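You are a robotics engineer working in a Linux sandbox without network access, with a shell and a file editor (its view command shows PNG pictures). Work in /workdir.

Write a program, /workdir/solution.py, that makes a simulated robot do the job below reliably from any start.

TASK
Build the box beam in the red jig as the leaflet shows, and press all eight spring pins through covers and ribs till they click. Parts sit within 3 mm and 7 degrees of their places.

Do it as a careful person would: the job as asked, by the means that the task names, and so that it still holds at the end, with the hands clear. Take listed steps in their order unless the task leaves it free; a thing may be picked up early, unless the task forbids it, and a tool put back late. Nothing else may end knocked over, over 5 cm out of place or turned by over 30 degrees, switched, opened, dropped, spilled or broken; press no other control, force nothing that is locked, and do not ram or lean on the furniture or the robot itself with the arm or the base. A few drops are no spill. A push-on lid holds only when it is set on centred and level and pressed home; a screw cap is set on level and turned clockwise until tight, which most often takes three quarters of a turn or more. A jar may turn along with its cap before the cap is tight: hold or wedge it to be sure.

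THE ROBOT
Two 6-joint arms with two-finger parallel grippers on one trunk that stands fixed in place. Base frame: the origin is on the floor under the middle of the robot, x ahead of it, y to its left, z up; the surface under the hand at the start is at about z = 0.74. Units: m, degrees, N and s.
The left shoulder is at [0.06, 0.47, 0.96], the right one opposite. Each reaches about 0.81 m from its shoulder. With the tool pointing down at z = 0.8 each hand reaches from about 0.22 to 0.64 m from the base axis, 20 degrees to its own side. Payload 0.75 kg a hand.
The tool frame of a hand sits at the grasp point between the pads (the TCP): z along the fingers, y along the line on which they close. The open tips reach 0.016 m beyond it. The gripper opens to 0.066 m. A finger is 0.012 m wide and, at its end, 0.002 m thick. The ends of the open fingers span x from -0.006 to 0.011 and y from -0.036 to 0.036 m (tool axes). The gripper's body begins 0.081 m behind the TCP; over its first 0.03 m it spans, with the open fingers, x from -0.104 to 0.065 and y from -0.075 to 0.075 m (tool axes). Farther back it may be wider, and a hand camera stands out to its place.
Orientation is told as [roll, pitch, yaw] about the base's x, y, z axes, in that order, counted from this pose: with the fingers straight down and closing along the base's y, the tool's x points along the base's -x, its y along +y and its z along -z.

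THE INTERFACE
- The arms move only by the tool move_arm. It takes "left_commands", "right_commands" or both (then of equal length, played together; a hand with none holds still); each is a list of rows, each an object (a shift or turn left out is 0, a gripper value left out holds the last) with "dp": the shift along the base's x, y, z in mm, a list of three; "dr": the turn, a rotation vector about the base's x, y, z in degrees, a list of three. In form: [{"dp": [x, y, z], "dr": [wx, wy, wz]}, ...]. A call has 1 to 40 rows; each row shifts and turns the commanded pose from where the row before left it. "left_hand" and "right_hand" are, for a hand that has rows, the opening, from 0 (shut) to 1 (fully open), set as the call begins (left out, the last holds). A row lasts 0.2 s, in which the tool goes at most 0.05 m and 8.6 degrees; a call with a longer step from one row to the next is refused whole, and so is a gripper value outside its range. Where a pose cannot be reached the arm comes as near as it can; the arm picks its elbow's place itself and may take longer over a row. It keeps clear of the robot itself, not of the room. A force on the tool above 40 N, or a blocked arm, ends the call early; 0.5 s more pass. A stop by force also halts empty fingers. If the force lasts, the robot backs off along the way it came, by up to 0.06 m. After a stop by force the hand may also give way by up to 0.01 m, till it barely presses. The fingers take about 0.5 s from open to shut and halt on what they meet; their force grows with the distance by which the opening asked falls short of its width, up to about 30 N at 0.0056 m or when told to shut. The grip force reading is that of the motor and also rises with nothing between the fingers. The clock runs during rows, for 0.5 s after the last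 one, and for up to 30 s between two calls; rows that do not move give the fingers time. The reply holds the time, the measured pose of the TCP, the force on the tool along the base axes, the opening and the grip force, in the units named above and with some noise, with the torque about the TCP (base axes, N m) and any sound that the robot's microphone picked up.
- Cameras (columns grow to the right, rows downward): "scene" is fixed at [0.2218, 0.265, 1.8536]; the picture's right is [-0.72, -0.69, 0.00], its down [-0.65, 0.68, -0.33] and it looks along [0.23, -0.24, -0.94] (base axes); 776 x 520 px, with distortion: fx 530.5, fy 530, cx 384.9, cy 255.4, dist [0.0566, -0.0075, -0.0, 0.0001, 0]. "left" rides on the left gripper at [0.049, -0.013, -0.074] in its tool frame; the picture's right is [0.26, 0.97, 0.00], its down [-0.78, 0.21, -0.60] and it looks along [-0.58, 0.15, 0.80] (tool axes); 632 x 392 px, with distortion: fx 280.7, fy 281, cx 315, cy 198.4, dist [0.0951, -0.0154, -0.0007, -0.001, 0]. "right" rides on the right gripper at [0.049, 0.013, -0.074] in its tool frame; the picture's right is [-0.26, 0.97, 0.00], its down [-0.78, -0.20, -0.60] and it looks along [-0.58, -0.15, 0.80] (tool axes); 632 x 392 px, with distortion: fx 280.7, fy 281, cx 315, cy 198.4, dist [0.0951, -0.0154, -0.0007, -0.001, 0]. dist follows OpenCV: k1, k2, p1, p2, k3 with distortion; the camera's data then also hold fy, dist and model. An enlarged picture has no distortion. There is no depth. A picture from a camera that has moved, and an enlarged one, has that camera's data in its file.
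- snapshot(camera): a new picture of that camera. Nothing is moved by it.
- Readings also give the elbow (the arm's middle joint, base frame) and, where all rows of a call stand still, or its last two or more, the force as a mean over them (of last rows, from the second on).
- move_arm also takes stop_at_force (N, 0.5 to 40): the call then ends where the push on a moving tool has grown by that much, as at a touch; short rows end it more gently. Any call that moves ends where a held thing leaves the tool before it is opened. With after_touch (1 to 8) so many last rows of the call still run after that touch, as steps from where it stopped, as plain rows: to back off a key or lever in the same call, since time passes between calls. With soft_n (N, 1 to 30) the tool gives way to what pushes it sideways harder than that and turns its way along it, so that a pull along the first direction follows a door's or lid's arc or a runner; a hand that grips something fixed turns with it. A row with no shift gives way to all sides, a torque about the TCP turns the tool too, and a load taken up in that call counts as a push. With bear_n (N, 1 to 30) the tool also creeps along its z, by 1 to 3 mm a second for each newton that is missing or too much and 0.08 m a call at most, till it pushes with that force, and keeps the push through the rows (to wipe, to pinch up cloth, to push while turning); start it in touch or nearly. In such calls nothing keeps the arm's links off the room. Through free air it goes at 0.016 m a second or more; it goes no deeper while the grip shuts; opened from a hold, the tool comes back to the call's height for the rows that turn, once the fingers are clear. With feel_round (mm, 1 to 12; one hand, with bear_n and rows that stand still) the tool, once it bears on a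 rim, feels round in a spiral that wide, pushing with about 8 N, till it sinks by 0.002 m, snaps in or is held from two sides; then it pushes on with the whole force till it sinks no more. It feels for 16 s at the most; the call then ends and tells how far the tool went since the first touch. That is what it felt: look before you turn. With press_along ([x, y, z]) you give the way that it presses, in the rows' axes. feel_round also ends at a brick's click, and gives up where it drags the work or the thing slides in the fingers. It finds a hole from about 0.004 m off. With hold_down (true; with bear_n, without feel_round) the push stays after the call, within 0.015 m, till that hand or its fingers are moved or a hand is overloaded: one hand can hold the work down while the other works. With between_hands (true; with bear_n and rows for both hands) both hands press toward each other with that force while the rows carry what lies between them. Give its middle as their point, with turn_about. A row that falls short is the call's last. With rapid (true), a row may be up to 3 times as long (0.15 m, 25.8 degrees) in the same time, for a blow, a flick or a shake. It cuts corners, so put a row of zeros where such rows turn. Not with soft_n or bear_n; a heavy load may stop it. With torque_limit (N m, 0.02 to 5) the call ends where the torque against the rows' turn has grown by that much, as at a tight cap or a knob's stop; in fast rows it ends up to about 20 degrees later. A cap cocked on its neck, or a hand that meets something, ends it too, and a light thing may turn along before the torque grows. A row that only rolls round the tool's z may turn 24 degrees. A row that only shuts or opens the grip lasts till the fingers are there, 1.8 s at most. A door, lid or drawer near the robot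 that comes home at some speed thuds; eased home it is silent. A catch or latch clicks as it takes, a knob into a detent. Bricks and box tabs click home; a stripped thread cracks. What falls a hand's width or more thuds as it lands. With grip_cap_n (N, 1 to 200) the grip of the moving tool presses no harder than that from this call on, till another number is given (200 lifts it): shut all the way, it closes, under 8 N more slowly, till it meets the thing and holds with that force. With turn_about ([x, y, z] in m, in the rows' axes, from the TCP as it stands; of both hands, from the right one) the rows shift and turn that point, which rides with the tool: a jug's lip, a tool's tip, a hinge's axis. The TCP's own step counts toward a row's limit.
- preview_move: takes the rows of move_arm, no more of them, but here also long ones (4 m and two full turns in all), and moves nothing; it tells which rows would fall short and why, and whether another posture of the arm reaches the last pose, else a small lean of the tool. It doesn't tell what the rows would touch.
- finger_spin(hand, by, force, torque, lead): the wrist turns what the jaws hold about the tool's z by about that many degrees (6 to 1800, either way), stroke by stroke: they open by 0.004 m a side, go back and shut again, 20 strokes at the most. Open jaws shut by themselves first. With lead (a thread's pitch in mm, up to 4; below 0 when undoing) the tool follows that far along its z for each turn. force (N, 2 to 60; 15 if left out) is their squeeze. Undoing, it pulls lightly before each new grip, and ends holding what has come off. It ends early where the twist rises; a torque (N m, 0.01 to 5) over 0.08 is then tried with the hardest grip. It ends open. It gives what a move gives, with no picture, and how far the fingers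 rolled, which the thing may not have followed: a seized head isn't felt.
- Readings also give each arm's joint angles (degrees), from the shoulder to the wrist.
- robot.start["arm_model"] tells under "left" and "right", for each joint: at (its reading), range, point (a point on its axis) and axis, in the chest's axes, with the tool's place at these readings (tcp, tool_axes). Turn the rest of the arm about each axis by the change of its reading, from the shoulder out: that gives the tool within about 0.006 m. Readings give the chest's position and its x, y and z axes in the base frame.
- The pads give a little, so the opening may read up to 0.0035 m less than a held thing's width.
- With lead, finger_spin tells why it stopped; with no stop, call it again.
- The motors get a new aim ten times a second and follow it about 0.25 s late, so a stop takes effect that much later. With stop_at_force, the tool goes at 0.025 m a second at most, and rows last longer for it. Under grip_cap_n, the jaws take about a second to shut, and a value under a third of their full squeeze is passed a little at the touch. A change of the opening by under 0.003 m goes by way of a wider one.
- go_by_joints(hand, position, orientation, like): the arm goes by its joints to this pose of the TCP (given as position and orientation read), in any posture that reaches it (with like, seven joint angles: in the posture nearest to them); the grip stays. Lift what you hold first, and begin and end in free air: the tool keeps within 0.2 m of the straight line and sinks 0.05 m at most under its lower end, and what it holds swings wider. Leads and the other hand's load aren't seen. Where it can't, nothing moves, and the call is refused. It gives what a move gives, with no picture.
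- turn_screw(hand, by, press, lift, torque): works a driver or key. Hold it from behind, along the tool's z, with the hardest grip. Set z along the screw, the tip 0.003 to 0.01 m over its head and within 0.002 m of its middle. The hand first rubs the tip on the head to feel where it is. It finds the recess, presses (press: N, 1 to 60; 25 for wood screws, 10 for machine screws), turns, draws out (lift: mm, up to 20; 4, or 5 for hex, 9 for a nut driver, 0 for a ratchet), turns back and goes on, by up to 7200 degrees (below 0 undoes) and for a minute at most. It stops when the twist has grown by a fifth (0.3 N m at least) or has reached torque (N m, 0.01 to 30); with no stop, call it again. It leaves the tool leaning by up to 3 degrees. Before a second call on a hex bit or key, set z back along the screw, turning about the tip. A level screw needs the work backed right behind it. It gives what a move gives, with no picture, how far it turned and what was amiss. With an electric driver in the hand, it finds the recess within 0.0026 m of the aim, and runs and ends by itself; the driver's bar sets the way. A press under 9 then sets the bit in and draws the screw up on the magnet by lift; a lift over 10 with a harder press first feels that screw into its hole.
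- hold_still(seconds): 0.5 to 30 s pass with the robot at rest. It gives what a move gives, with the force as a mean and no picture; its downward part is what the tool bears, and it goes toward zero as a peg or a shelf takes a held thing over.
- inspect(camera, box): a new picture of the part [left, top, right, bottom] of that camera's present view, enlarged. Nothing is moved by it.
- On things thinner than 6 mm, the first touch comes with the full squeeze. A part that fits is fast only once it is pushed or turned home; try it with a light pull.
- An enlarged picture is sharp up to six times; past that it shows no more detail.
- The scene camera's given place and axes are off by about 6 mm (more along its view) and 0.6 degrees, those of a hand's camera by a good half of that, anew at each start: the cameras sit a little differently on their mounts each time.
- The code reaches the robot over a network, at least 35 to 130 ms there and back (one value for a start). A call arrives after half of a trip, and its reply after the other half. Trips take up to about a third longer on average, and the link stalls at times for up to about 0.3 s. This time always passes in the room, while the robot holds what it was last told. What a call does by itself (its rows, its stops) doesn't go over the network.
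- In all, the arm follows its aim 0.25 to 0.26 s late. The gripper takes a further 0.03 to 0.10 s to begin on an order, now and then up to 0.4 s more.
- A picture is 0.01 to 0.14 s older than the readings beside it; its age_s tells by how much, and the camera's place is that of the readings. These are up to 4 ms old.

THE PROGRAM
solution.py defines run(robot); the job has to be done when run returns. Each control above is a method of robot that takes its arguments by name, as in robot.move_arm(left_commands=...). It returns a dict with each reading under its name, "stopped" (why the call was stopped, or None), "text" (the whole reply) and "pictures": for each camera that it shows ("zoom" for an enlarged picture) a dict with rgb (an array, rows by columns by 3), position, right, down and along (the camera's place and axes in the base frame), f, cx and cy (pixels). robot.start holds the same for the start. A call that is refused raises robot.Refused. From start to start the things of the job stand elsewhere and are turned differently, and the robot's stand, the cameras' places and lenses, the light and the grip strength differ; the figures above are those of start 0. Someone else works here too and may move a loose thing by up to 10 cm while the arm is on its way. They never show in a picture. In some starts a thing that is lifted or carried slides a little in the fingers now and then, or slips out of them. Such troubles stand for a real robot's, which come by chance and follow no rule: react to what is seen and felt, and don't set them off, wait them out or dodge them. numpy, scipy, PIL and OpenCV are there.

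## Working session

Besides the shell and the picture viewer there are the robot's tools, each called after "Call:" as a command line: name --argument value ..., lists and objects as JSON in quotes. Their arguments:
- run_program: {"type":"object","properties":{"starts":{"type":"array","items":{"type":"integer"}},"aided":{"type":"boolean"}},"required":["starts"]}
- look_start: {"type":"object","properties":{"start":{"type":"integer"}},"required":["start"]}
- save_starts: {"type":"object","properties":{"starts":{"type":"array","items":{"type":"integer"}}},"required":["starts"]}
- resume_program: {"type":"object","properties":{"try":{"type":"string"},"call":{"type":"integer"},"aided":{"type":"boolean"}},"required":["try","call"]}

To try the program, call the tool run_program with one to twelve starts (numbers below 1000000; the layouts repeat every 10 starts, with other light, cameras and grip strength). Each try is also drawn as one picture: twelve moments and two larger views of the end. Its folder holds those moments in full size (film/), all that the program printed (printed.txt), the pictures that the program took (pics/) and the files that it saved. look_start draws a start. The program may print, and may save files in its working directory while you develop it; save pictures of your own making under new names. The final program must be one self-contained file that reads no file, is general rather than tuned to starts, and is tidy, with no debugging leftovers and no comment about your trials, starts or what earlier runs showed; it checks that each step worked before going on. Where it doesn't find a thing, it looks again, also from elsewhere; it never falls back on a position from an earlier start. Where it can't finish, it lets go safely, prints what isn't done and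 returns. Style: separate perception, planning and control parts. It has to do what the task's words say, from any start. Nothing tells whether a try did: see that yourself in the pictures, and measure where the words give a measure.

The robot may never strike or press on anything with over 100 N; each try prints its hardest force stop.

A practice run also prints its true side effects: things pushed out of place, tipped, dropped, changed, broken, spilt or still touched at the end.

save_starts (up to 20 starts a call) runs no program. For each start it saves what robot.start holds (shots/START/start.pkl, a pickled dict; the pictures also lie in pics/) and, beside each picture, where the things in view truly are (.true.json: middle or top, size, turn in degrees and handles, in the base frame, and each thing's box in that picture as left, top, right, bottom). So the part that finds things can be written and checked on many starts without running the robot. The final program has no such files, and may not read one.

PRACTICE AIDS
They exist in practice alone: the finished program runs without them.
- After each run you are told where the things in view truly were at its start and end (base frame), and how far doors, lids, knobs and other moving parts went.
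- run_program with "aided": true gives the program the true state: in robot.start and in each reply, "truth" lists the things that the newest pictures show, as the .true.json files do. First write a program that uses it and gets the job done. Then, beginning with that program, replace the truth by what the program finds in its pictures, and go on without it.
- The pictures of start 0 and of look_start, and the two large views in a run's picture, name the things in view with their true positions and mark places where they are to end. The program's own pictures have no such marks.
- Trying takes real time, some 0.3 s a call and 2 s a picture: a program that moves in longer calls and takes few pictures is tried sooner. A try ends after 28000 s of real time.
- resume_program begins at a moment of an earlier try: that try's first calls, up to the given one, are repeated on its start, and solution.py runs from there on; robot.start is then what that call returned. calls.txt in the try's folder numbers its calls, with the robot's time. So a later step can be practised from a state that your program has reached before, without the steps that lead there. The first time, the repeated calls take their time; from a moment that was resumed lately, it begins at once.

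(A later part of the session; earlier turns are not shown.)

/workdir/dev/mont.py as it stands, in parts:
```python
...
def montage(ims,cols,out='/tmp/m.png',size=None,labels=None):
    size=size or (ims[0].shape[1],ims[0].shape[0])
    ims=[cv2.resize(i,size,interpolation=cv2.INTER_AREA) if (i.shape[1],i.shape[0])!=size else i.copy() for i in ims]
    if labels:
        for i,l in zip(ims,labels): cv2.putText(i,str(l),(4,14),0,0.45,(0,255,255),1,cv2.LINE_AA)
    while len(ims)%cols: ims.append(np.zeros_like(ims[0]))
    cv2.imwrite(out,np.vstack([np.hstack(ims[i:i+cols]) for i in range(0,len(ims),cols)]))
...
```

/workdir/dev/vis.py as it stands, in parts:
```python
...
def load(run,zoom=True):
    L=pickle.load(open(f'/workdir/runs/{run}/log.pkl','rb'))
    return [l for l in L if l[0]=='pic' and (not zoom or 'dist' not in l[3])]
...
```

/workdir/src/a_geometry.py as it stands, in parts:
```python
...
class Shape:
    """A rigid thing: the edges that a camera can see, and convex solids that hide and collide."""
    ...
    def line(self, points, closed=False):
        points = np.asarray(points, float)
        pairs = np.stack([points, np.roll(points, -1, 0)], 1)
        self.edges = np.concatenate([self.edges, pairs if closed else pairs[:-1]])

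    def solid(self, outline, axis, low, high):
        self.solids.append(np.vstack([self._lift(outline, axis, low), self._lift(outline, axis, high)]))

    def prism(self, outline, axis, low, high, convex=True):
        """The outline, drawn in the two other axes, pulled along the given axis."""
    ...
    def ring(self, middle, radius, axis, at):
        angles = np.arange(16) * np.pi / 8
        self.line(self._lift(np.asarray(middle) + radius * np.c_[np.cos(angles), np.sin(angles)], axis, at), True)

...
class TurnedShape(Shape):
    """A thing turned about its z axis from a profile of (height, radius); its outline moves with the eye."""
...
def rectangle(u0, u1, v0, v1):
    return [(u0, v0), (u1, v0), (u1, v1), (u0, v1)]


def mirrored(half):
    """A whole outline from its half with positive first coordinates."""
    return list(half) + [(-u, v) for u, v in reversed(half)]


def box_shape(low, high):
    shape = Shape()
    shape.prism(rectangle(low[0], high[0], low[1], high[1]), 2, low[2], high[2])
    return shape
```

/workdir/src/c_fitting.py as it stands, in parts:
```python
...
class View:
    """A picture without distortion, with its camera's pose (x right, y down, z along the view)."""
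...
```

```bash
cd /workdir; cat src/f_arm.py; cat dev/pmodels.py; cat dev/params.json; cat dev/vis.py; cat dev/mont.py
```

```text
# ======================================================================================
# CONTROL: the arms
# ======================================================================================


class Slack:
    """How far each joint trails its aim: a sag by gravity, and a play by friction. Learnt on the way."""

    def __init__(self):
        sag_per_load = [0, -0.145, -0.16, -0.3, -0.4, 0]
        play = [0.16, 0.35, 0.25, 0.12, 0.22, 0.12]
        play_per_load = [0, 0.06, 0.04, 0, 0, 0]
        self.terms = np.column_stack([sag_per_load, play, play_per_load, np.zeros(6), np.zeros(6)])
        self.doubts = np.array([np.diag([b, 0.15, d, 0.2, 0.05]) ** 2
                                for b, d in zip([0, .06, .12, .3, .3, 0], [0, .03, .04, .1, .1, 0])])

    @staticmethod
    def _features(load, sense):
        return np.column_stack([load, sense, sense * np.abs(load), np.ones(6), sense])

    def lag(self, load, sense):
        return (self.terms * self._features(load, sense)).sum(1)

    def forget(self, distance):
        """Far from where they were learnt, the local terms count for less."""
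        self.doubts[:, 3, 3] += min(distance / 200, 1) * 0.15 ** 2 + 0.01 ** 2
        self.doubts[:, 4, 4] += min(distance / 200, 1) * 0.05 ** 2 + 0.01 ** 2

    def learn(self, load, sense, lag, slid, noise):
        """A joint that slid shows its lag; one that stuck shows only that the lag is no smaller."""
        features = self._features(load, sense)
        surprise = lag - self.lag(load, sense)
        for joint in np.flatnonzero(slid | (surprise * sense > 0)):
            lever = self.doubts[joint] @ features[joint]
            gain = lever / (lever @ features[joint] + noise ** 2)
            self.terms[joint] += gain * surprise[joint]
            self.doubts[joint] -= np.outer(gain, lever)


class Arm:
    """Moves one arm through joint angles as they are read, making up for sag and play."""

    def __init__(self, robot, side):
        self.robot, self.side = robot, side
        self.linkage = Linkage(robot.start["arm_model"][side], robot.start["chest position"])
        self.slack = Slack()
        self.take(robot.start)
        self.command, self.aim = self.read, self.q

    def take(self, reply):
        self.reply = reply
        rotation = Rotation.from_euler("xyz", self.reading("orientation"), degrees=True).as_matrix()
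        self.read = pose(1000 * self.reading("position"), rotation @ POINTING_DOWN)
        self.q = self.linkage.blend(self.reading("joint angles")[USED_JOINTS], self.read)

    def reading(self, name):
        return np.array(self.reply[f"{self.side}_{name}"], float)

    def anchor(self):
        """Gives the robot an absolute command near the present one, so that the commanded pose is known."""
        place = self.command[:3, 3].round()
        angles = Rotation.from_matrix(self.command[:3, :3] @ POINTING_DOWN).as_euler("xyz", degrees=True).round()
        self.take(self.robot.go_by_joints(hand=self.side, position=(place / 1000).tolist(), orientation=angles.tolist()))
        self.command = pose(place, Rotation.from_euler("xyz", angles, degrees=True).as_matrix() @ POINTING_DOWN)
        self.aim = self.linkage.solve(self.command, self.q)

    def send(self, commands, **options):
        """Sends the commanded pose through these poses. The robot rounds each row's shift to tenths."""
        rows = []
        for command in commands:
            whole = gap(self.command, command)
            parts = int(max(np.linalg.norm(whole[:3]) / 48, np.linalg.norm(whole[3:]) / 8.3)) + 1
            for _ in range(parts):
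                rows.append(np.r_[(whole[:3] / parts).round(1), (whole[3:] / parts).round(2)])
                self.command = nudged(self.command, rows[-1])
        self.aim = self.linkage.solve(self.command, self.aim)
        before = self.read
        for first in range(0, len(rows), 40):
            listed = [{"dp": row[:3].tolist(), "dr": row[3:].tolist()} for row in rows[first:first + 40]]
            self.take(self.robot.move_arm(**{f"{self.side}_commands": listed}, **options))
        self.slack.forget(np.linalg.norm(gap(before, self.read) * [1, 1, 1, 3, 3, 3]))

    def sweep(self, path, free=True, **options):
        """Takes the joints through the path's angles, to within a millimetre or two at the tool."""
        begin = passed = self.q
        aims, sense = [self.aim], np.zeros(6)
        for q in path:
            moving = np.abs(q - passed) > 0.03
            turned = moving & (np.sign(q - passed) != sense)
            sense, begin = np.where(turned, np.sign(q - passed), sense), np.where(turned, passed, begin)
            if turned.any():
                aims.append(np.where(moving, passed + self.slack.lag(self.linkage.loads(passed), sense), aims[-1]))
            aim = np.where(moving, q + self.slack.lag(self.linkage.loads(q), sense), aims[-1])
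            step = np.abs(aim - aims[-1])
            aims += list(np.linspace(aims[-1], aim, int(max(step @ [10, 10, 9, 3.5, 3.5, 0] / 60, step.sum() / 12)) + 2)[1:])
            passed = np.where(moving, q, passed)
        self.send([self.linkage.tool(aim) for aim in aims[1:] + aims[-1:]], **options)
        if free:
            self.slack.learn(self.linkage.loads(self.q), sense, self.aim - self.q, (self.q - begin) * sense > 0.2, 0.2)

    def nudge(self, shift, free=True, **options):
        """Shifts the tool finely. The command isn't turned, since small turns make the wrist jitter."""
        length = np.linalg.norm(shift)
        parts = [1 - rest / length for rest in (22, 12, 6, 2.2) if rest < length - 1.5] + [1]
        q, aim, command, commands, sense = self.q, self.aim, self.command, [], np.zeros(6)
        begin, start = self.q, self.linkage.tool(self.q)[:3, 3]
        for part in parts:
            load = self.linkage.loads(q)
            upper = np.maximum(self.slack.lag(load, np.ones(6)), aim - q)
            lower = np.minimum(self.slack.lag(load, -np.ones(6)), aim - q)
            moves, steers = self.linkage.jacobian(q)[:3], np.linalg.inv(self.linkage.jacobian(aim))[:, :3]
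            wanted = start + part * shift - self.linkage.tool(q)[:3, 3]
            step = wanted.copy()
            for _ in range(40):
                lag = aim + steers @ step - q
                step += 0.6 * (wanted - moves @ (lag - np.clip(lag, lower, upper)))
                step = wanted + np.clip(step - wanted, [-5, -5, -22], [5, 5, 22])
            if part == 1 and np.linalg.norm(step) < 2:
                commands.append(shifted(command, step + 2.2 * Z))
            command = shifted(command, step)
            commands.append(command)
            aim = self.linkage.solve(command, aim)
            slid = aim - q - np.clip(aim - q, lower, upper)
            turned = (np.abs(slid) > 0.01) & (np.sign(slid) != sense)
            sense, begin = np.where(turned, np.sign(slid), sense), np.where(turned, q, begin)
            q = q + slid
        self.send(commands, **options)
        if free:
            sense = np.where(np.abs(self.q - begin) > 0.1, np.sign(self.q - begin), sense)
            self.slack.learn(self.linkage.loads(self.q), sense, self.aim - self.q, (self.q - begin) * sense > 0.1, 0.06)
from a_geometry import *
P=dict(
 channel=dict(hl=135,hw=27,H=46,t=2,tf=2,n1=22.5,n2=105.5,n3=128,nw=1.5,nz=32,cw=4,cz=42),
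 rib=dict(x0=-9,x1=-7,x2=9,x3=9,hw=24.3,ew=30,ez=30,H=38,fw=23.5,ft=1.6,bw=22,bt=1.6,hx=1,hy=16,hr=2.6,bz=19,br=8,cy=22,cz=3),
 baffle=dict(t=1,hw=24.3,ew=30,ez=30,H=66,sz=52,sr=4,bz=19,br=8,cy=22,cz=3),
 cover=dict(hl=62.5,hw=24.5,t=1.5,a=7.5,H=17,hx=32,hy=16,hr=2.6,tw=1.5),
 pin=dict(r0=0.8,z1=4,r1=2.3,z2=12,r2=6,z3=35,r3=7,z4=38,r4=3.5,z5=45),
 jig=dict(H0=0.5,bz=10.8,lx=45,l0=36,l1=50,hl=165,hw=56,H=8,e0=135.5,e1=147.5,ew=26,bh=20,ch=3,cz=15,s0=104,s1=124,w0=27.5,w1=41,bx=157,by=48,br=3.3),
 rack=dict(hl=66,hw=20,H=22,bx=56,by=11,br=3),
 block=dict(hl=79,hw=41,H=20,hx=18,hx2=54,hy=22,hr=2.6,bx=73,by=35,br=3.3),
)
def channel(hl,hw,H,t,tf,n1,n2,n3,nw,nz,cw,cz):
    s=Shape(); top=[(-hl,H)]
    N=[-n3,-n2,-n1,0,n1,n2,n3]
    for n in N: top+=[(n-cw,H),(n-nw,cz),(n-nw,nz),(n+nw,nz),(n+nw,cz),(n+cw,H)]
    top+=[(hl,H)]
    for sg in (1,-1):
        a,b=sg*hw,sg*(hw-t)
        s.line(s._lift([(-hl,0)]+top+[(hl,0)],1,a),True); s.line(s._lift([(-hl,tf)]+top+[(hl,tf)],1,b),True)
        for u,v in top: s.line([(u,a,v),(u,b,v)])
        s.solid(rectangle(-hl,hl,0,nz),1,a,b)
        pts=[(-hl,nz)]+top+[(hl,nz)]; pts.insert(1,(-hl,cz)); pts.insert(-1,(hl,cz))
        for i in range(8): s.solid(pts[6*i:6*i+6],1,a,b)
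        for z,w in ((0,hw),(tf,hw-t)): s.line([(sg*hl,-w,z),(sg*hl,w,z)])
    s.solid(rectangle(-hl,hl,-hw,hw),2,0,tf)
    return s
def plate(s,x0,x1,hw,ew,ez,H,cy,cz):
    s.prism(mirrored([(cy,0),(hw,cz),(hw,ez),(ew,ez),(ew,H)]),0,x0,x1,False)
    s.solid(mirrored([(cy,0),(hw,cz),(hw,ez)]),0,x0,x1); s.solid(rectangle(-ew,ew,ez,H),0,x0,x1)
def rib(x0,x1,x2,x3,hw,ew,ez,H,fw,ft,bw,bt,hx,hy,hr,bz,br,cy,cz):
    s=Shape(); plate(s,x0,x1,hw,ew,ez,H,cy,cz)
    s.prism(rectangle(x1,x2,-fw,fw),2,H-ft,H); s.prism(rectangle(x1,x3,-bw,bw),2,0,bt)
    for g in (1,-1): s.ring((hx,g*hy),hr,2,H)
    for x in (x0,x1): s.ring((0,bz),br,0,x)
    return s
def baffle(t,hw,ew,ez,H,sz,sr,bz,br,cy,cz):
    s=Shape(); plate(s,-t,t,hw,ew,ez,H,cy,cz)
    for x in (-t,t): s.ring((0,bz),br,0,x); s.ring((0,sz),sr,0,x)
    return s
def cover(hl,hw,t,a,H,hx,hy,hr,tw):
    s=Shape()
    s.prism(mirrored([(a-tw,H-tw),(a-tw,0),(hw,0),(hw,t),(a,t),(a,H)]),0,-hl,hl,False)
    s.solid(rectangle(-a,a,H-tw,H),0,-hl,hl)
    for g in (1,-1):
        s.solid(rectangle(g*(a-tw),g*hw,0,t),0,-hl,hl); s.solid(rectangle(g*(a-tw),g*a,0,H),0,-hl,hl)
        for k in (1,-1): s.ring((k*hx,g*hy),hr,2,t)
    return s
def pin(r0,z1,r1,z2,r2,z3,r3,z4,r4,z5):
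    return TurnedShape([(0,r0),(z1,r1),(z2,r1),(z2,r2),(z3,r2),(z3,r3),(z4,r3),(z4,r4),(z5,r4)],[0,2,3,5,6,7,8])
def jig(hl,hw,H,H0,e0,e1,ew,bh,ch,cz,s0,s1,w0,w1,bx,by,br,bz,lx,l0,l1):
    s=Shape(); s.prism(rectangle(-hl,hl,-hw,hw),2,H0,H)
    s.line(s._lift(rectangle(-lx,lx,l0,l1),2,10.1),True)
    for g in (1,-1):
        s.prism([(g*e0,10),(g*e1,10),(g*e1,bh),(g*(e0+ch),bh),(g*e0,cz)],1,-ew,ew)
        for k in (1,-1):
            s.prism([(k*w0,10),(k*w1,10),(k*w1,bh),(k*(w0+ch),bh),(k*w0,cz)],0,g*s0,g*s1)
            s.ring((g*bx,k*by),br,2,bz)
    return s
def rack(hl,hw,H,bx,by,br):
    s=box_shape((-hl,-hw,0),(hl,hw,H))
    for g in (1,-1):
        for k in (1,-1): s.ring((g*bx,k*by),br,2,H+1)
    return s
def block(hl,hw,H,hx,hx2,hy,hr,bx,by,br):
    s=box_shape((-hl,-hw,0),(hl,hw,H))
    for g in (1,-1):
        for k in (1,-1):
            s.ring((g*bx,k*by),br,2,H+1); s.ring((g*hx,k*hy),hr,2,H); s.ring((g*hx2,k*hy),hr,2,H)
    return s
import json,os
_f='/workdir/dev/params.json'
if os.path.exists(_f):
    for k,v in json.load(open(_f)).items():
        if k in P: P[k].update({a:b for a,b in v.items() if a in P[k]})
def make(n,**k): return globals()[n](**{**P[n],**k})
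def store(): json.dump(P,open(_f,'w'),indent=0)
P['fingers']=dict(xa=7.5,xb=-2.5,th=1.3,g0=0,ia=4.7,oa=22,xi=16,xo=16,xm=-21,im=4.7,w=66)
if os.path.exists(_f): P['fingers'].update(json.load(open(_f)).get('fingers',{}))
WIDTH=[66]
def fingers(xa,xb,th,g0,ia,oa,xi,xo,xm,im,w):
    s=Shape(); h=w/2+g0
    for g in (1,-1):
        tip=np.array([(xa,g*h,16),(xa,g*(h+th),16),(xb,g*(h+th),16),(xb,g*h,16)])
        root=np.array([(xi,g*(h+ia),-34),(xo,g*(h+oa),-34),(xm,g*(h+oa),-34),(xm,g*(h+im),-34)])
        s.line(tip,True)
        for a,b in zip(tip,root): s.line([a,a+0.8*(b-a)])
        s.solids.append(np.vstack([tip,root]))
    return s
{
"channel": {
"hl": 135,
"hw": 27,
"H": 46,
"t": 2,
"tf": 2,
"n1": 25,
"n2": 103,
"n3": 128,
"nw": 1.4,
"nz": 31,
"cw": 3.4,
"cz": 43
},
"rib": {
"x0": -9,
"x1": -7,
"x2": 9,
"x3": 9,
"hw": 24.6,
"ew": 30,
"ez": 29.6,
"H": 38,
"fw": 24.55,
"ft": 2,
"bw": 22.5,
"bt": 1.6,
"hx": 1,
"hy": 16.5,
"hr": 2.6,
"bz": 18,
"br": 8.1,
"cy": 22.5,
"cz": 2.5
},
"baffle": {
"t": 1,
"hw": 24.5,
"ew": 30,
"ez": 30,
"H": 66,
"sz": 55,
"sr": 4,
"bz": 18,
"br": 8,
"cy": 22.5,
"cz": 2
},
"cover": {
"hl": 62.5,
"hw": 24.5,
"t": 2,
"a": 7.5,
"H": 17,
"hx": 30,
"hy": 16.5,
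"hr": 2.85,
"tw": 2
},
"pin": {
"r0": 0.7,
"z1": 3.8,
"r1": 2.1,
"z2": 12.8,
"r2": 6,
"z3": 35.4,
"r3": 7,
"z4": 38.5,
"r4": 3.5,
"z5": 45
},
"jig": {
"H0": 0.3101560796194174,
"bz": 10.234462630869729,
"lx": 45.42381322849913,
"l0": 35.706744285358596,
"l1": 50.22472282271122,
"hl": 164.68739458636117,
"hw": 54.744289912949625,
"H": 9.065990586833333,
"e0": 135.60671503445198,
"e1": 149.0461377774537,
"ew": 26.94649958988921,
"bh": 22.24935000623098,
"ch": 2.845072080761227,
"cz": 17.359207914842788,
"s0": 105.12889493276388,
"s1": 124.9927331310142,
"w0": 27.553488737109685,
"w1": 43.00238720274737,
"bx": 155,
"by": 44.96029277271177,
"br": 3.522146960578684
},
"rack": {
"hl": 66,
"hw": 20,
"H": 22,
"bx": 56,
"by": 11,
"br": 3
},
"block": {
"hl": 79,
"hw": 41,
"H": 20,
"hx": 18,
"hx2": 54,
"hy": 22,
"hr": 2.6,
"bx": 73,
"by": 35,
"br": 3.3
},
"fingers": {
"xa": 7.5,
"xb": -2.48,
"th": 1.5,
"g0": -0.09,
"ia": 3.67,
"oa": 20.63,
"xi": 18,
"xo": 18.49,
"xm": -18.97,
"im": 4.51,
"w": 66
}
}import sys,pickle,time
sys.path[:0]=['/workdir/src','/workdir/dev']
from a_geometry import *
exec(open('/workdir/src/c_fitting.py').read())
import pmodels as pm
from mont import montage
np.set_printoptions(precision=2,suppress=True,linewidth=170)
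def overlay(view,items,scale=1,img=None):
    im=cv2.resize(view.rgb[:,:,::-1],None,fx=scale,fy=scale,interpolation=cv2.INTER_CUBIC).copy() if img is None else img
    for shape,at,*rest in items:
        t=Trace(view,shape,at,rest[0] if rest else (),count=2000)
        if not len(t.points): continue
        px,n,_=t.linearise(at); off,st=t.match(px,n,1.5)
        for p,o,s in zip(px,off,st):
            c=(0,255,0) if s>0.3 and abs(o)<1.3 else (0,0,255)
            q=((p+0.5)*scale-0.5).round().astype(int); im[q[1],q[0]]=c
            if scale>1: im[q[1]:q[1]+2,q[0]:q[0]+2]=c
    return im
def calibrate(name,obs,fixed=(),sig=2.0,reaches=(6,5,4,3,3,2,2,1.5,1.5,1.2,1.2),posesig=(5,2)):
    """obs: list of [views, at, screens]"""
    keys=[k for k in pm.P[name] if k not in fixed]; p0=np.array([pm.P[name][k] for k in keys],float)
    for reach in reaches:
        base=pm.make(name); alt=[pm.make(name,**{k:pm.P[name][k]+0.01}) for k in keys]
        n=len(keys); N=n+6*len(obs); H=np.zeros((N,N)); b=np.zeros(N)
        H[:n,:n]+=np.eye(n)/sig**2; b[:n]+=(p0-np.array([pm.P[name][k] for k in keys]))/sig**2
        sup=[]
        for i,(views,at,scr) in enumerate(obs):
            sl=slice(n+6*i,n+6*i+6); H[sl,sl]+=np.linalg.inv(doubt(*posesig))
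            for v in views:
                t=Trace(v,base,at,scr,count=1000)
                if len(t.points)<5: continue
                px,nr,ch=t.linearise(at); off,st=t.match(px,nr,reach)
                rows=np.einsum('ni,nij->nj',nr,ch); eye=carry(inverse(at),v.camera[:3,3])
                J=np.zeros((len(px),N)); J[:,sl]=rows
                for j,a in enumerate(alt):
                    e=a.edges_from(eye); q=e[t.edge,0]+t.part[:,None]*(e[t.edge,1]-e[t.edge,0])
                    J[:,j]=(rows[:,:3]*(((q-t.points)/0.01)@at[:3,:3].T)).sum(1)
                w=t.weight*st/(1+(off/(0.7*reach))**2)*0.25
                H+=(J.T*w)@J; b+=J.T@(w*off); sup.append((t.weight*st*np.exp(-.5*(off/1.2)**2)).sum()/t.weight.sum())
        d=np.linalg.solve(H,b)
        for j,k in enumerate(keys): pm.P[name][k]+=float(d[j])
        for i,o in enumerate(obs): o[1]=nudged(o[1],d[n+6*i:n+6*i+6])
    sd=np.sqrt(np.diag(np.linalg.inv(H)))[:n]
    print(name,' '.join(f'{k}={pm.P[name][k]:.2f}({s:.2f})' for k,s in zip(keys,sd))); print('support',np.array(sup))
def load(run,zoom=True):
    L=pickle.load(open(f'/workdir/runs/{run}/log.pkl','rb'))
    return [l for l in L if l[0]=='pic' and (not zoom or 'dist' not in l[3])]
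exec(open('/workdir/src/d_kinematics.py').read())
def read_pose(r,h): return pose(1000*np.array(r[h+'_position']),Rotation.from_euler('xyz',r[h+'_orientation'],degrees=True).as_matrix()@POINTING_DOWN)
import sys,cv2,numpy as np,os
def montage(ims,cols,out='/tmp/m.png',size=None,labels=None):
    size=size or (ims[0].shape[1],ims[0].shape[0])
    ims=[cv2.resize(i,size,interpolation=cv2.INTER_AREA) if (i.shape[1],i.shape[0])!=size else i.copy() for i in ims]
    if labels:
        for i,l in zip(ims,labels): cv2.putText(i,str(l),(4,14),0,0.45,(0,255,255),1,cv2.LINE_AA)
    while len(ims)%cols: ims.append(np.zeros_like(ims[0]))
    cv2.imwrite(out,np.vstack([np.hstack(ims[i:i+cols]) for i in range(0,len(ims),cols)]))
if __name__=='__main__':
    cols=int(sys.argv[1]); out=sys.argv[2]; fs=sys.argv[3:]
    montage([cv2.imread(f) for f in fs],cols,out,labels=[os.path.basename(f) for f in fs])
```

View /workdir/start0/pics/000_scene.png

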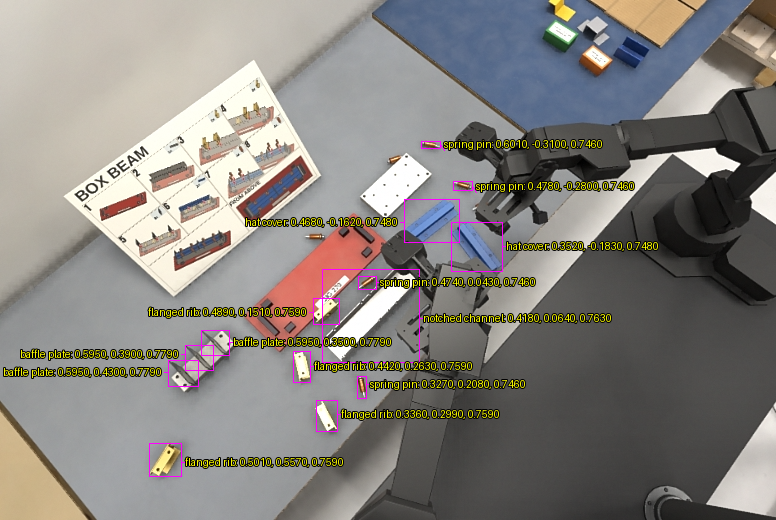

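```bash
cd /workdir; cat shots/0/pics/*scene*.true.json | head -c 5000; ls shots/0 shots/0/pics; ls runs; ls runs/005_start0 runs/005_start0/pics | head -60; cat solution.py | tail -70
```

```text
{"time_s": 0.0, "things": [{"name": "notched channel", "centre": [0.418, 0.064, 0.763], "size": [0.27, 0.054, 0.046], "yaw": -90.0, "tilt": 0, "foot_top_z": [0.74, 0.786], "box": [322, 269, 419, 362]}, {"name": "flanged rib", "centre": [0.489, 0.151, 0.759], "size": [0.018, 0.06, 0.038], "yaw": -4.0, "tilt": 0, "foot_top_z": [0.74, 0.778], "box": [313, 298, 339, 324]}, {"name": "flanged rib", "centre": [0.442, 0.263, 0.759], "size": [0.018, 0.06, 0.038], "yaw": -121.0, "tilt": 0, "foot_top_z": [0.74, 0.778], "box": [293, 351, 310, 382]}, {"name": "flanged rib", "centre": [0.501, 0.557, 0.759], "size": [0.018, 0.06, 0.038], "yaw": -164.0, "tilt": 0, "foot_top_z": [0.74, 0.778], "box": [149, 443, 181, 476]}, {"name": "flanged rib", "centre": [0.336, 0.299, 0.759], "size": [0.018, 0.06, 0.038], "yaw": 74.0, "tilt": 0, "foot_top_z": [0.74, 0.778], "box": [316, 400, 337, 431]}, {"name": "baffle plate", "centre": [0.595, 0.43, 0.779], "size": [0.002, 0.06, 0.066], "yaw": -90.0, "tilt": 0, "foot_top_z": [0.746, 0.812], "box": [168, 360, 198, 386]}, {"name": "baffle plate", "centre": [0.595, 0.39, 0.779], "size": [0.002, 0.06, 0.066], "yaw": -90.0, "tilt": 0, "foot_top_z": [0.746, 0.812], "box": [185, 345, 213, 370]}, {"name": "baffle plate", "centre": [0.595, 0.35, 0.779], "size": [0.002, 0.06, 0.066], "yaw": -90.0, "tilt": 0, "foot_top_z": [0.746, 0.812], "box": [201, 330, 229, 355]}, {"name": "hat cover", "centre": [0.352, -0.183, 0.748], "size": [0.125, 0.049, 0.017], "yaw": -13.0, "tilt": 0, "foot_top_z": [0.74, 0.757], "box": [451, 222, 502, 271]}, {"name": "hat cover", "centre":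 [0.468, -0.162, 0.748], "size": [0.125, 0.049, 0.017], "yaw": -97.0, "tilt": 0, "foot_top_z": [0.74, 0.757], "box": [404, 199, 459, 242]}, {"name": "spring pin", "centre": [0.413, -0.269, 0.746], "size": [0.014, 0.014, 0.045], "yaw": -16.0, "tilt": 87, "foot_top_z": [0.738, 0.754]}, {"name": "spring pin", "centre": [0.327, 0.208, 0.746], "size": [0.014, 0.014, 0.045], "yaw": 57.0, "tilt": 87, "foot_top_z": [0.738, 0.754], "box": [357, 376, 366, 398]}, {"name": "spring pin", "centre": [0.601, -0.31, 0.746], "size": [0.014, 0.014, 0.045], "yaw": 121.0, "tilt": 87, "foot_top_z": [0.738, 0.754], "box": [421, 141, 440, 148]}, {"name": "spring pin", "centre": [0.369, -0.1, 0.746], "size": [0.014, 0.014, 0.045], "yaw": -81.0, "tilt": 87, "foot_top_z": [0.738, 0.754]}, {"name": "spring pin", "centre": [0.478, -0.28, 0.746], "size": [0.014, 0.014, 0.045], "yaw": -67.0, "tilt": 87, "foot_top_z": [0.738, 0.754], "box": [453, 181, 472, 190]}, {"name": "spring pin", "centre": [0.474, 0.043, 0.746], "size": [0.014, 0.014, 0.045], "yaw": 170.0, "tilt": 87, "foot_top_z": [0.736, 0.757], "box": [358, 276, 376, 289]}]}shots/0:
pics
start.pkl

shots/0/pics:
000_left.json
000_left.png
000_left.true.json
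000_right.json
000_right.png
000_right.true.json
000_scene.json
000_scene.png
000_scene.true.json
002_start0
003_start0
004_start0
005_start0
005_start1
005_start2
005_start3
005_start4
005_start5
005_start6
005_start7
005_start8
005_start9
006_start12
006_start5
006_start9
007_start5
008_start0
008_start1
009_start0
009_start1
010_start0
011_start0
012_start0
012_start1
013_start0
014_start0
014_start1
runs/005_start0:
calls.txt
film
film.png
log.pkl
pics
printed.txt
solution.py

runs/005_start0/pics:
000_left.json
000_left.png
000_right.json
000_right.png
000_scene.json
000_scene.png
004_scene.json
004_scene.png
005_left.json
005_left.png
006_right.json
006_right.png
007_zoom.json
007_zoom.png
008_zoom.json
008_zoom.png
009_zoom.json
009_zoom.png
010_zoom.json
010_zoom.png
012_left.json
012_left.png
016_right.json
016_right.png
            turned = moving & (np.sign(q - passed) != sense)
            sense, begin = np.where(turned, np.sign(q - passed), sense), np.where(turned, passed, begin)
            if turned.any():
                aims.append(np.where(moving, passed + self.slack.lag(self.linkage.loads(passed), sense), aims[-1]))
            aim = np.where(moving, q + self.slack.lag(self.linkage.loads(q), sense), aims[-1])
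            step = np.abs(aim - aims[-1])
            aims += list(np.linspace(aims[-1], aim, int(max(step @ [10, 10, 9, 3.5, 3.5, 0] / 60, step.sum() / 12)) + 2)[1:])
            passed = np.where(moving, q, passed)
        self.send([self.linkage.tool(aim) for aim in aims[1:] + aims[-1:]], **options)
        if free:
            self.slack.learn(self.linkage.loads(self.q), sense, self.aim - self.q, (self.q - begin) * sense > 0.2, 0.2)

    def nudge(self, shift, free=True, **options):
        """Shifts the tool finely. The command isn't turned, since small turns make the wrist jitter."""
        length = np.linalg.norm(shift)
        parts = [1 - rest / length for rest in (22, 12, 6, 2.2) if rest < length - 1.5] + [1]
        q, aim, command, commands, sense = self.q, self.aim, self.command, [], np.zeros(6)
        begin, start = self.q, self.linkage.tool(self.q)[:3, 3]
        for part in parts:
            load = self.linkage.loads(q)
            upper = np.maximum(self.slack.lag(load, np.ones(6)), aim - q)
            lower = np.minimum(self.slack.lag(load, -np.ones(6)), aim - q)
            moves, steers = self.linkage.jacobian(q)[:3], np.linalg.inv(self.linkage.jacobian(aim))[:, :3]
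            wanted = start + part * shift - self.linkage.tool(q)[:3, 3]
            step = wanted.copy()
            for _ in range(40):
                lag = aim + steers @ step - q
                step += 0.6 * (wanted - moves @ (lag - np.clip(lag, lower, upper)))
                step = wanted + np.clip(step - wanted, [-5, -5, -22], [5, 5, 22])
            if part == 1 and np.linalg.norm(step) < 2:
                commands.append(shifted(command, step + 2.2 * Z))
            command = shifted(command, step)
            commands.append(command)
            aim = self.linkage.solve(command, aim)
            slid = aim - q - np.clip(aim - q, lower, upper)
            turned = (np.abs(slid) > 0.01) & (np.sign(slid) != sense)
            sense, begin = np.where(turned, np.sign(slid), sense), np.where(turned, q, begin)
            q = q + slid
        self.send(commands, **options)
        if free:
            sense = np.where(np.abs(self.q - begin) > 0.1, np.sign(self.q - begin), sense)
            self.slack.learn(self.linkage.loads(self.q), sense, self.aim - self.q, (self.q - begin) * sense > 0.1, 0.06)
import pickle
LOG=[]
def run(robot):
    try: go(robot)
    finally: pickle.dump(LOG,open('log.pkl','wb')); print('\n'*3000)
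def go(robot):
    rng=np.random.default_rng(0)
    arms={h:Arm(robot,h) for h in('left','right')}
    for h,g in(('left',1),('right',-1)):
        a=arms[h]; a.anchor(); a.sweep([a.linkage.solve(pose((300,g*500,1000),POINTING_DOWN))])
    for h,g in(('left',1),('right',-1)):
        a=arms[h]
        for t in range(9):
            while True:
                T=pose((rng.uniform(400,570),g*rng.uniform(0,250),880),turn(-g*rng.uniform(-10,60)*Z)@turn(-rng.uniform(0,50)*Y)@POINTING_DOWN)
                q=a.linkage.solve(T)
                if q is not None and q[2]>32 and q[4]>20 and a.linkage.solve(shifted(T,50*Z)) is not None: break
            def go_(T,tag,path=None):
                q0=a.q; q=a.linkage.solve(T)
                if path: a.sweep([a.linkage.solve(shifted(T,z*Z)) for z in path])
                else: a.nudge(T[:3,3]-a.read[:3,3])
                LOG.append((h,t,tag,0,q,q0,a.q,a.aim,None,a.linkage.loads(a.q),gap(a.read,T),a.slack.terms.copy()))
            go_(shifted(T,25*Z),'far',(25,12,5,2,0))
            go_(T,'down30'); go_(T,'fix')
            T=shifted(T,np.r_[rng.normal(0,1.2,2),-3])
            go_(T,'corr'); go_(T,'fix1'); go_(T,'fix2')
            go_(shifted(T,-6*Z),'down6')
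        a.sweep([a.linkage.solve(pose((300,g*500,1000),POINTING_DOWN))])
```

```bash
cd /workdir; cat > /tmp/l.py <<'E'
import sys; sys.path.insert(0,'/workdir/dev')
from vis import *
L=pickle.load(open('runs/005_start0/log.pkl','rb'))
for l in L:
    print(l[0],l[1],l[2] if isinstance(l[2],str) else type(l[2]), len(l), (l[3]['f'] if l[0]=='pic' else ''))
E
python3 /tmp/l.py; cat runs/005_start0/solution.py | tail -50
```

```text
move left <class 'numpy.ndarray'> 5 
move right <class 'numpy.ndarray'> 5 
pic scene scene 5 530.5
pic left park 5 280.7
pic right park 5 280.7
pic scene tile 5 1203.2
pic scene tile 5 1195.3
pic scene tile 5 1196.1
pic scene leaflet 5 1386.5
move left <class 'numpy.ndarray'> 5 
pic left survey 5 280.7
move left <class 'numpy.ndarray'> 5 
move right <class 'numpy.ndarray'> 5 
pic right survey 5 280.7
move right <class 'numpy.ndarray'> 5 
from scipy.spatial.transform import Rotation as Ro
DOWN=np.diag([-1.,1,-1])
def rpy(o): return Ro.from_euler('xyz',o,degrees=True).as_matrix()@DOWN
def rv(v): return Ro.from_rotvec(v,degrees=True).as_matrix()
LOG=[]
class A:
    def __init__(s,robot,side):
        s.robot=robot; s.side=side; s.r=robot.start
        s.p=np.array(s.r[side+'_position']); s.R=rpy(s.r[side+'_orientation'])
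    def go(s,p=None,R=None,grip=None,step=30,turn=7,still=0,**k):
        p=s.p if p is None else np.array(p,float); R=s.R if R is None else R
        d=(p-s.p)*1000; w=Ro.from_matrix(R@s.R.T).as_rotvec(degrees=True)
        n=int(max(1,np.ceil(np.linalg.norm(d)/step),np.ceil(np.linalg.norm(w)/turn)))
        rows=[{'dp':list(d/n),'dr':list(w/n)}]*n+[{'dp':[0,0,0]}]*still
        if grip is not None: k[s.side+'_hand']=grip
        for i in range(0,len(rows),40):
            s.r=s.robot.move_arm(**{s.side+'_commands':rows[i:i+40]},**k)
        s.p=p; s.R=R
        r=s.r; h=s.side
        LOG.append(('move',h,p.copy(),R.copy(),{a:b for a,b in r.items() if a not in('pictures','text')}))
        print(h,np.round(p,4),'->',r[h+'_position'],r[h+'_orientation'],r[h+'_joint angles'],r[h+'_ft_force'],r[h+'_grip_width'],r['stopped'])
        return r
    def pic(s,box=None,cam=None,tag=''):
        cam=cam or s.side
        r=s.robot.snapshot(camera=cam) if box is None else s.robot.inspect(camera=cam,box=[int(b) for b in box])
        p=list(r['pictures'].values())[0]
        LOG.append(('pic',cam,tag,p,r.get('truth')))
        return p
    def zoom_at(s,p0,X,z,cam=None,tag=''):
        d=np.array(X)-p0['position']; c=np.array([p0['right']@d,p0['down']@d,p0['along']@d])
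        u,v=p0['cx']+p0['f']*c[0]/c[2],p0['cy']+p0['f']*c[1]/c[2]
        H,W=p0['rgb'].shape[:2]; w,h=W/z/2,H/z/2
        u=np.clip(u,w,W-w); v=np.clip(v,h,H-h)
        return s.pic([u-w,v-h,u+w,v+h],cam,tag)
def save(): pickle.dump(LOG,open('log.pkl','wb'))
def run(robot):
    L=A(robot,'left'); R=A(robot,'right')
    L.go([0.30,0.50,1.0],rv([0,0,0])@DOWN)
    R.go([0.30,-0.50,1.0],rv([0,0,0])@DOWN)
    s=L.pic(cam='scene',tag='scene')
    L.pic(tag='park'); R.pic(tag='park')
    for X in ([0.48,0.3,0.755],[0.48,0.0,0.755],[0.48,-0.3,0.755]): L.zoom_at(s,X,2.0*700/s['f']*0.85,cam='scene',tag='tile')
    L.zoom_at(s,[0.8,0.05,0.86],2.6,cam='scene',tag='leaflet')
    for a,sg in ((L,1),(R,-1)):
        a.go([0.32,sg*0.25,1.0],rv([0,0,-sg*20])@rv([0,15,0])@DOWN)
        a.pic(tag='survey')
        a.go([0.30,sg*0.50,1.0],DOWN)
    save()
    import sys
    print('\n'*3000)
```

View /workdir/runs/005_start0/pics/010_zoom.png

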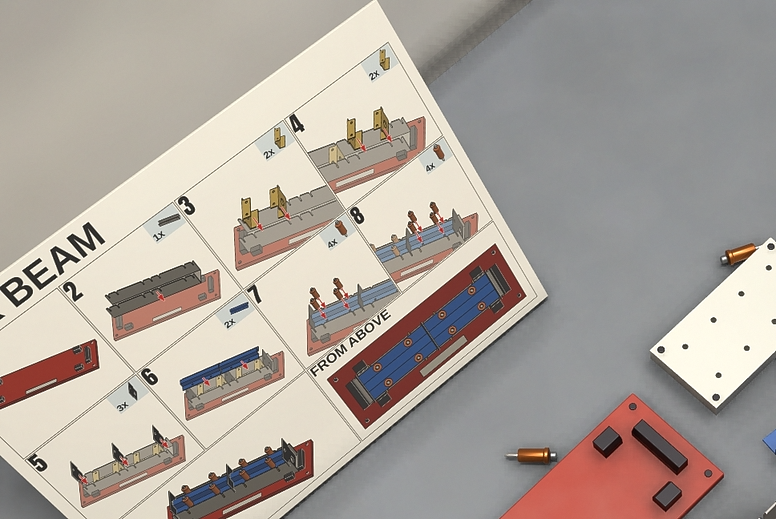

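```bash
cd /workdir; python3 dev/mont.py 3 /tmp/m.png runs/005_start{1,2,3,4,5,6,7,8,9}/pics/008_zoom.png; python3 -c "
import cv2
i=cv2.imread('/tmp/m.png'); cv2.imwrite('/tmp/m.png',cv2.resize(i,None,fx=.8,fy=.8,interpolation=cv2.INTER_AREA))"
```

```text
(no output)
```

View /tmp/m.png

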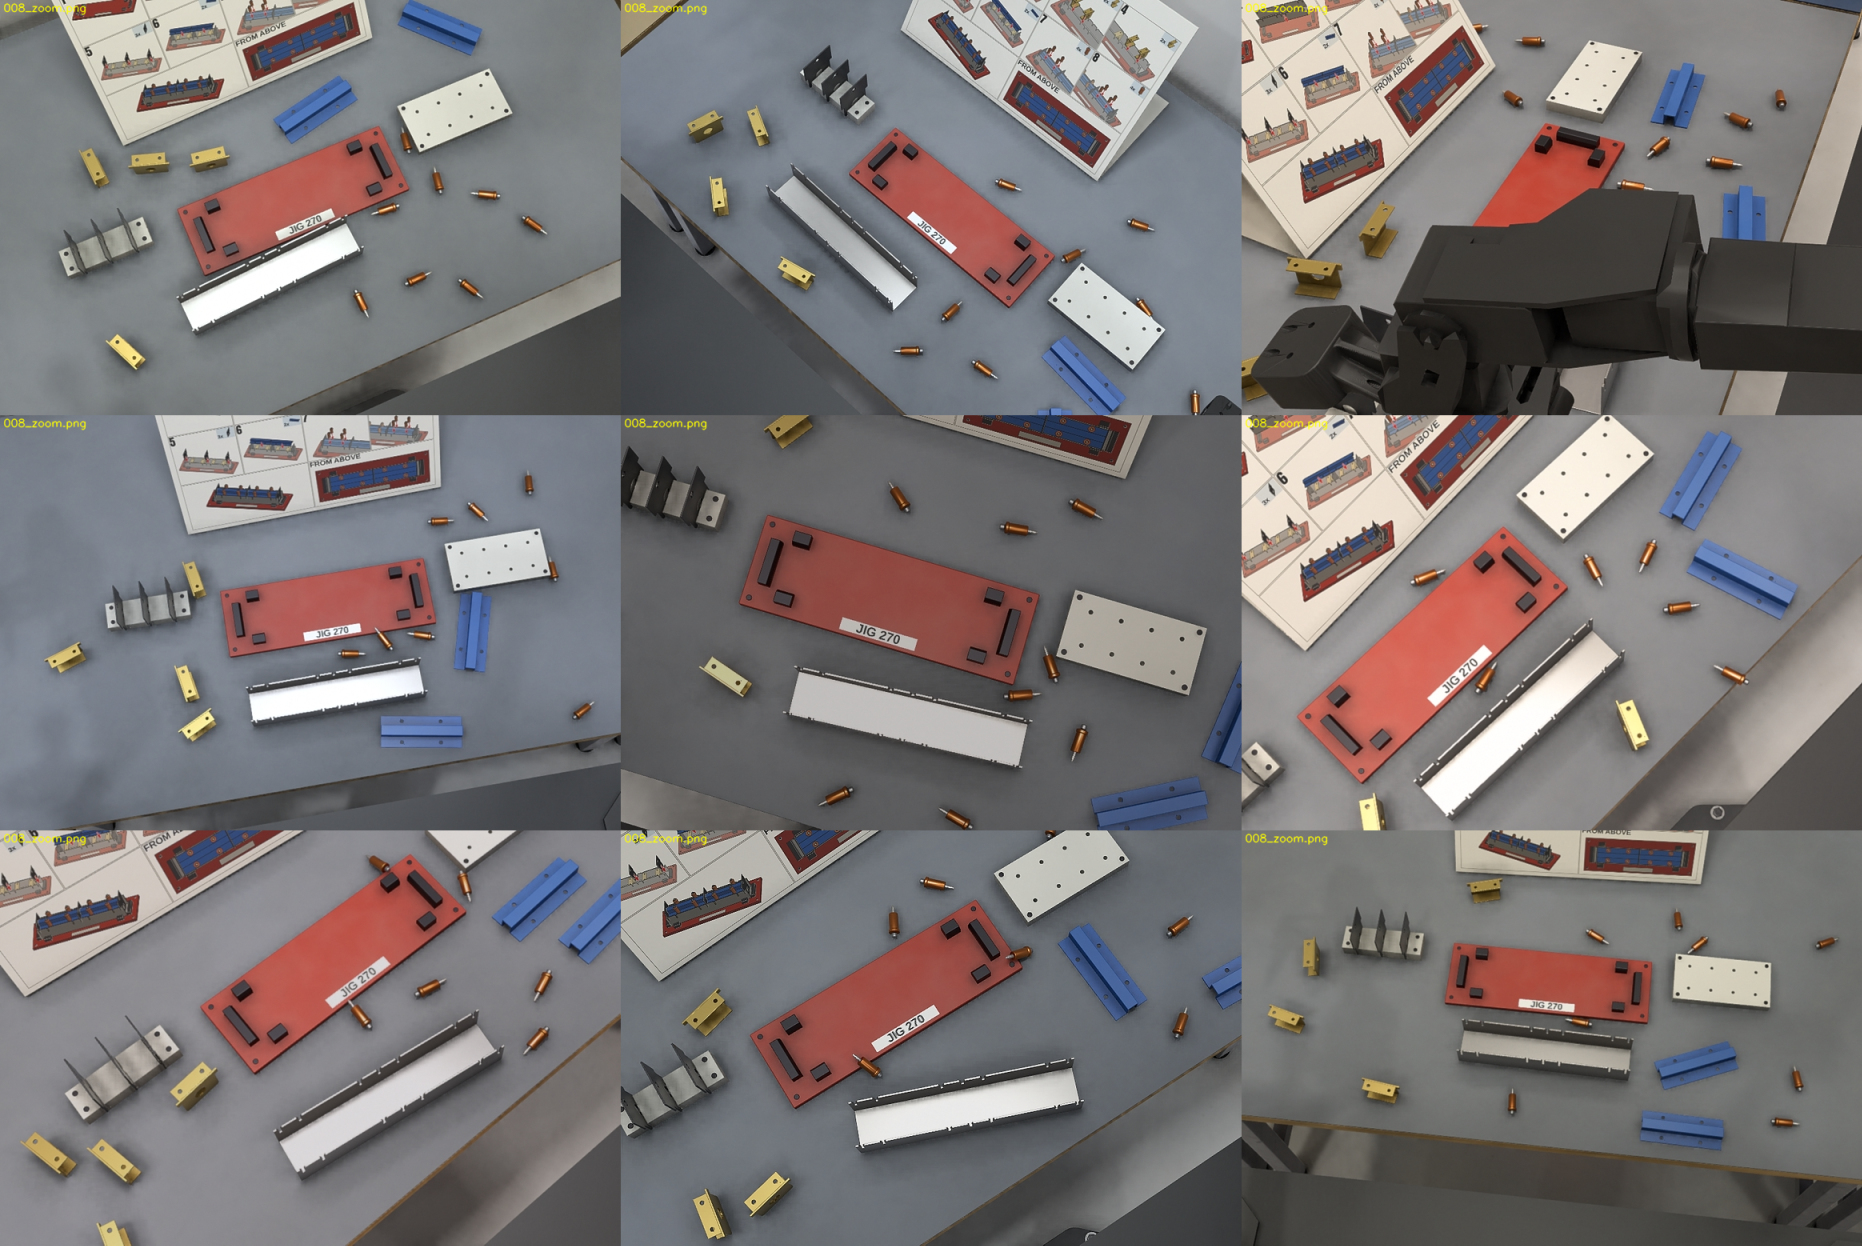

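```bash
cd /workdir; cat > src/b_shapes.py <<'E'


RIB_NOTCHES, BAFFLE_NOTCHES = (-103, -25, 25, 103), (-128, 0, 128)
COVER_HOLES = [(x, y) for x in (-30, 30) for y in (-16.5, 16.5)]
PIN_SHOULDER, PIN_LENGTH = 12.8, 45.0


def channel_shape():
    shape, crest = Shape(), [(-135, 46)]
    for n in sorted(RIB_NOTCHES + BAFFLE_NOTCHES):
        crest += [(n - 3.4, 46), (n - 1.4, 43), (n - 1.4, 31), (n + 1.4, 31), (n + 1.4, 43), (n + 3.4, 46)]
    crest += [(135, 46)]
    teeth = [(-135, 31), (-135, 43)] + crest + [(135, 43), (135, 31)]
    for side in (1, -1):
        for y, foot in ((27, 0), (25, 2)):
            shape.line(shape.lift([(-135, foot)] + crest + [(135, foot)], 1, side * y), True)
            shape.line([(side * 135, -y, foot), (side * 135, y, foot)])
        for x, z in crest:
            shape.line([(x, side * 27, z), (x, side * 25, z)])
        shape.solid(rectangle(-135, 135, 0, 31), 1, side * 27, side * 25)
        for first in range(0, len(teeth), 6):
            shape.solid(teeth[first:first + 6], 1, side * 27, side * 25)
    shape.solid(rectangle(-135, 135, -27, 27), 2, 0, 2)
    return shape


def web_shape(back, front, height):
    """The plate with two ears that ribs and baffles have in common."""
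    shape, lower = Shape(), [(22.5, 0), (24.6, 2.6), (24.6, 29.5)]
    shape.prism(mirrored(lower + [(30, 29.5), (30, height)]), 0, back, front, convex=False)
    shape.solid(mirrored(lower), 0, back, front)
    shape.solid(rectangle(-30, 30, 29.5, height), 0, back, front)
    for x in (back, front):
        shape.ring((0, 18), 8.1, 0, x)
    return shape


def rib_shape():
    shape = web_shape(-9, -7, 38)
    shape.prism(rectangle(-7, 9, -24.55, 24.55), 2, 36, 38)
    shape.prism(rectangle(-7, 9, -22.5, 22.5), 2, 0, 1.6)
    for y in (-16.5, 16.5):
        shape.ring((1, y), 2.6, 2, 38)
    return shape


def baffle_shape():
    shape = web_shape(-1, 1, 66)
    for x in (-1, 1):
        shape.ring((0, 57), 3.35, 0, x)
    return shape


def cover_shape():
    shape = Shape()
    shape.prism(mirrored([(5.5, 15), (5.5, 0), (24.5, 0), (24.5, 2), (7.5, 2), (7.5, 17)]), 0, -62.5, 62.5, convex=False)
    shape.solid(rectangle(-7.5, 7.5, 15, 17), 0, -62.5, 62.5)
    for side in (1, -1):
        shape.solid(rectangle(side * 5.5, side * 24.5, 0, 2), 0, -62.5, 62.5)
        shape.solid(rectangle(side * 5.5, side * 7.5, 0, 17), 0, -62.5, 62.5)
    for hole in COVER_HOLES:
        shape.ring(hole, 2.85, 2, 2)
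    return shape


def pin_shape():
    return TurnedShape([(0, 0.7), (3.8, 2.1), (PIN_SHOULDER, 2.1), (PIN_SHOULDER, 6), (35.4, 6), (35.4, 7), (38.5, 7),
                        (38.5, 3.5), (PIN_LENGTH, 3.5)], rims=[0, 2, 3, 5, 6, 7, 8])


def jig_shape():
    shape = box_shape((-164.7, -54.75, 0.3), (164.7, 54.75, 9.1))
    shape.line(shape.lift(rectangle(-45.4, 45.4, 35.7, 50.2), 2, 10.1), True)
    for end in (1, -1):
        shape.prism([(end * x, z) for x, z in ((135.6, 10), (149, 10), (149, 22.25), (138.45, 22.25), (135.6, 17.4))],
                    1, -26.95, 26.95)
        for side in (1, -1):
            shape.prism([(side * y, z) for y, z in ((27.55, 10), (43, 10), (43, 22.25), (30.4, 22.25), (27.55, 17.4))],
                        0, end * 105.1, end * 125)
            shape.ring((end * 155, side * 45), 3.5, 2, 10.2)
    return shape


def stand_shape(half_length, half_width, height, bolt, holes=()):
    """A plain block bolted to the table: the baffles' rack, or the pins' stand."""
    shape = box_shape((-half_length, -half_width, 0), (half_length, half_width, height))
    for signs in itertools.product((1, -1), repeat=2):
        shape.ring(np.multiply(signs, bolt), 3.4, 2, height + 0.5)
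        for hole in holes:
            shape.ring(np.multiply(signs, hole), 2.6, 2, height)
    return shape


def fingers_shape(width):
    """The fingers as their own camera sees them, in the tool's frame."""
    shape, half = Shape(), width / 2 - 0.1
    for side in (1, -1):
        tip = np.array([(7.5, half, 16), (7.5, half + 1.5, 16), (-2.5, half + 1.5, 16), (-2.5, half, 16)]) * [1, side, 1]
        root = np.array([(18, half + 3.7, -34), (18.5, half + 20.6, -34),
                         (-19, half + 20.6, -34), (-19, half + 4.5, -34)]) * [1, side, 1]
        shape.line(tip, True)
        for a, b in zip(tip, root):
            shape.line([a, a + 0.8 * (b - a)])
        shape.solids.append(np.vstack([tip, root]))
        shape.solids.append(np.vstack([root, [(x, side * (half + y), -64) for x in (-27, 27) for y in (5, 25)],
                                       [(27, side * (half + y), -45) for y in (5, 22)]]))
    return shape
E
sed -i 's/_lift/lift/g' src/a_geometry.py dev/pmodels.py
cat >> dev/vis.py <<'E'
exec(open('/workdir/src/b_shapes.py').read())
E
cat > /tmp/c.py <<'E'
import sys; sys.path.insert(0,'/workdir/dev')
from vis import *
ims=[]
for k in (0,1,3,4,5,9):
    L=load(f'005_start{k}',False)
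    s=[l for l in L if l[2]=='scene'][0]
    ims.append(s[3]['rgb'][:,:,::-1])
    v=View(s[3]); print(k,v.camera[:3,3],v.f)
montage(ims,2)
E
python3 /tmp/c.py
```

```text
0 [ 221.8  265.  1853.6] 530.5
1 [ 128.8  140.6 2120. ] 641.5
3 [ 152.2  727.4 1494.4] 701.0
4 [  53.    12.9 2210.1] 701.0
5 [ 293.7  -36.1 1828.6] 471.3
9 [-105.1  -47.4 2155.3] 701.0
```

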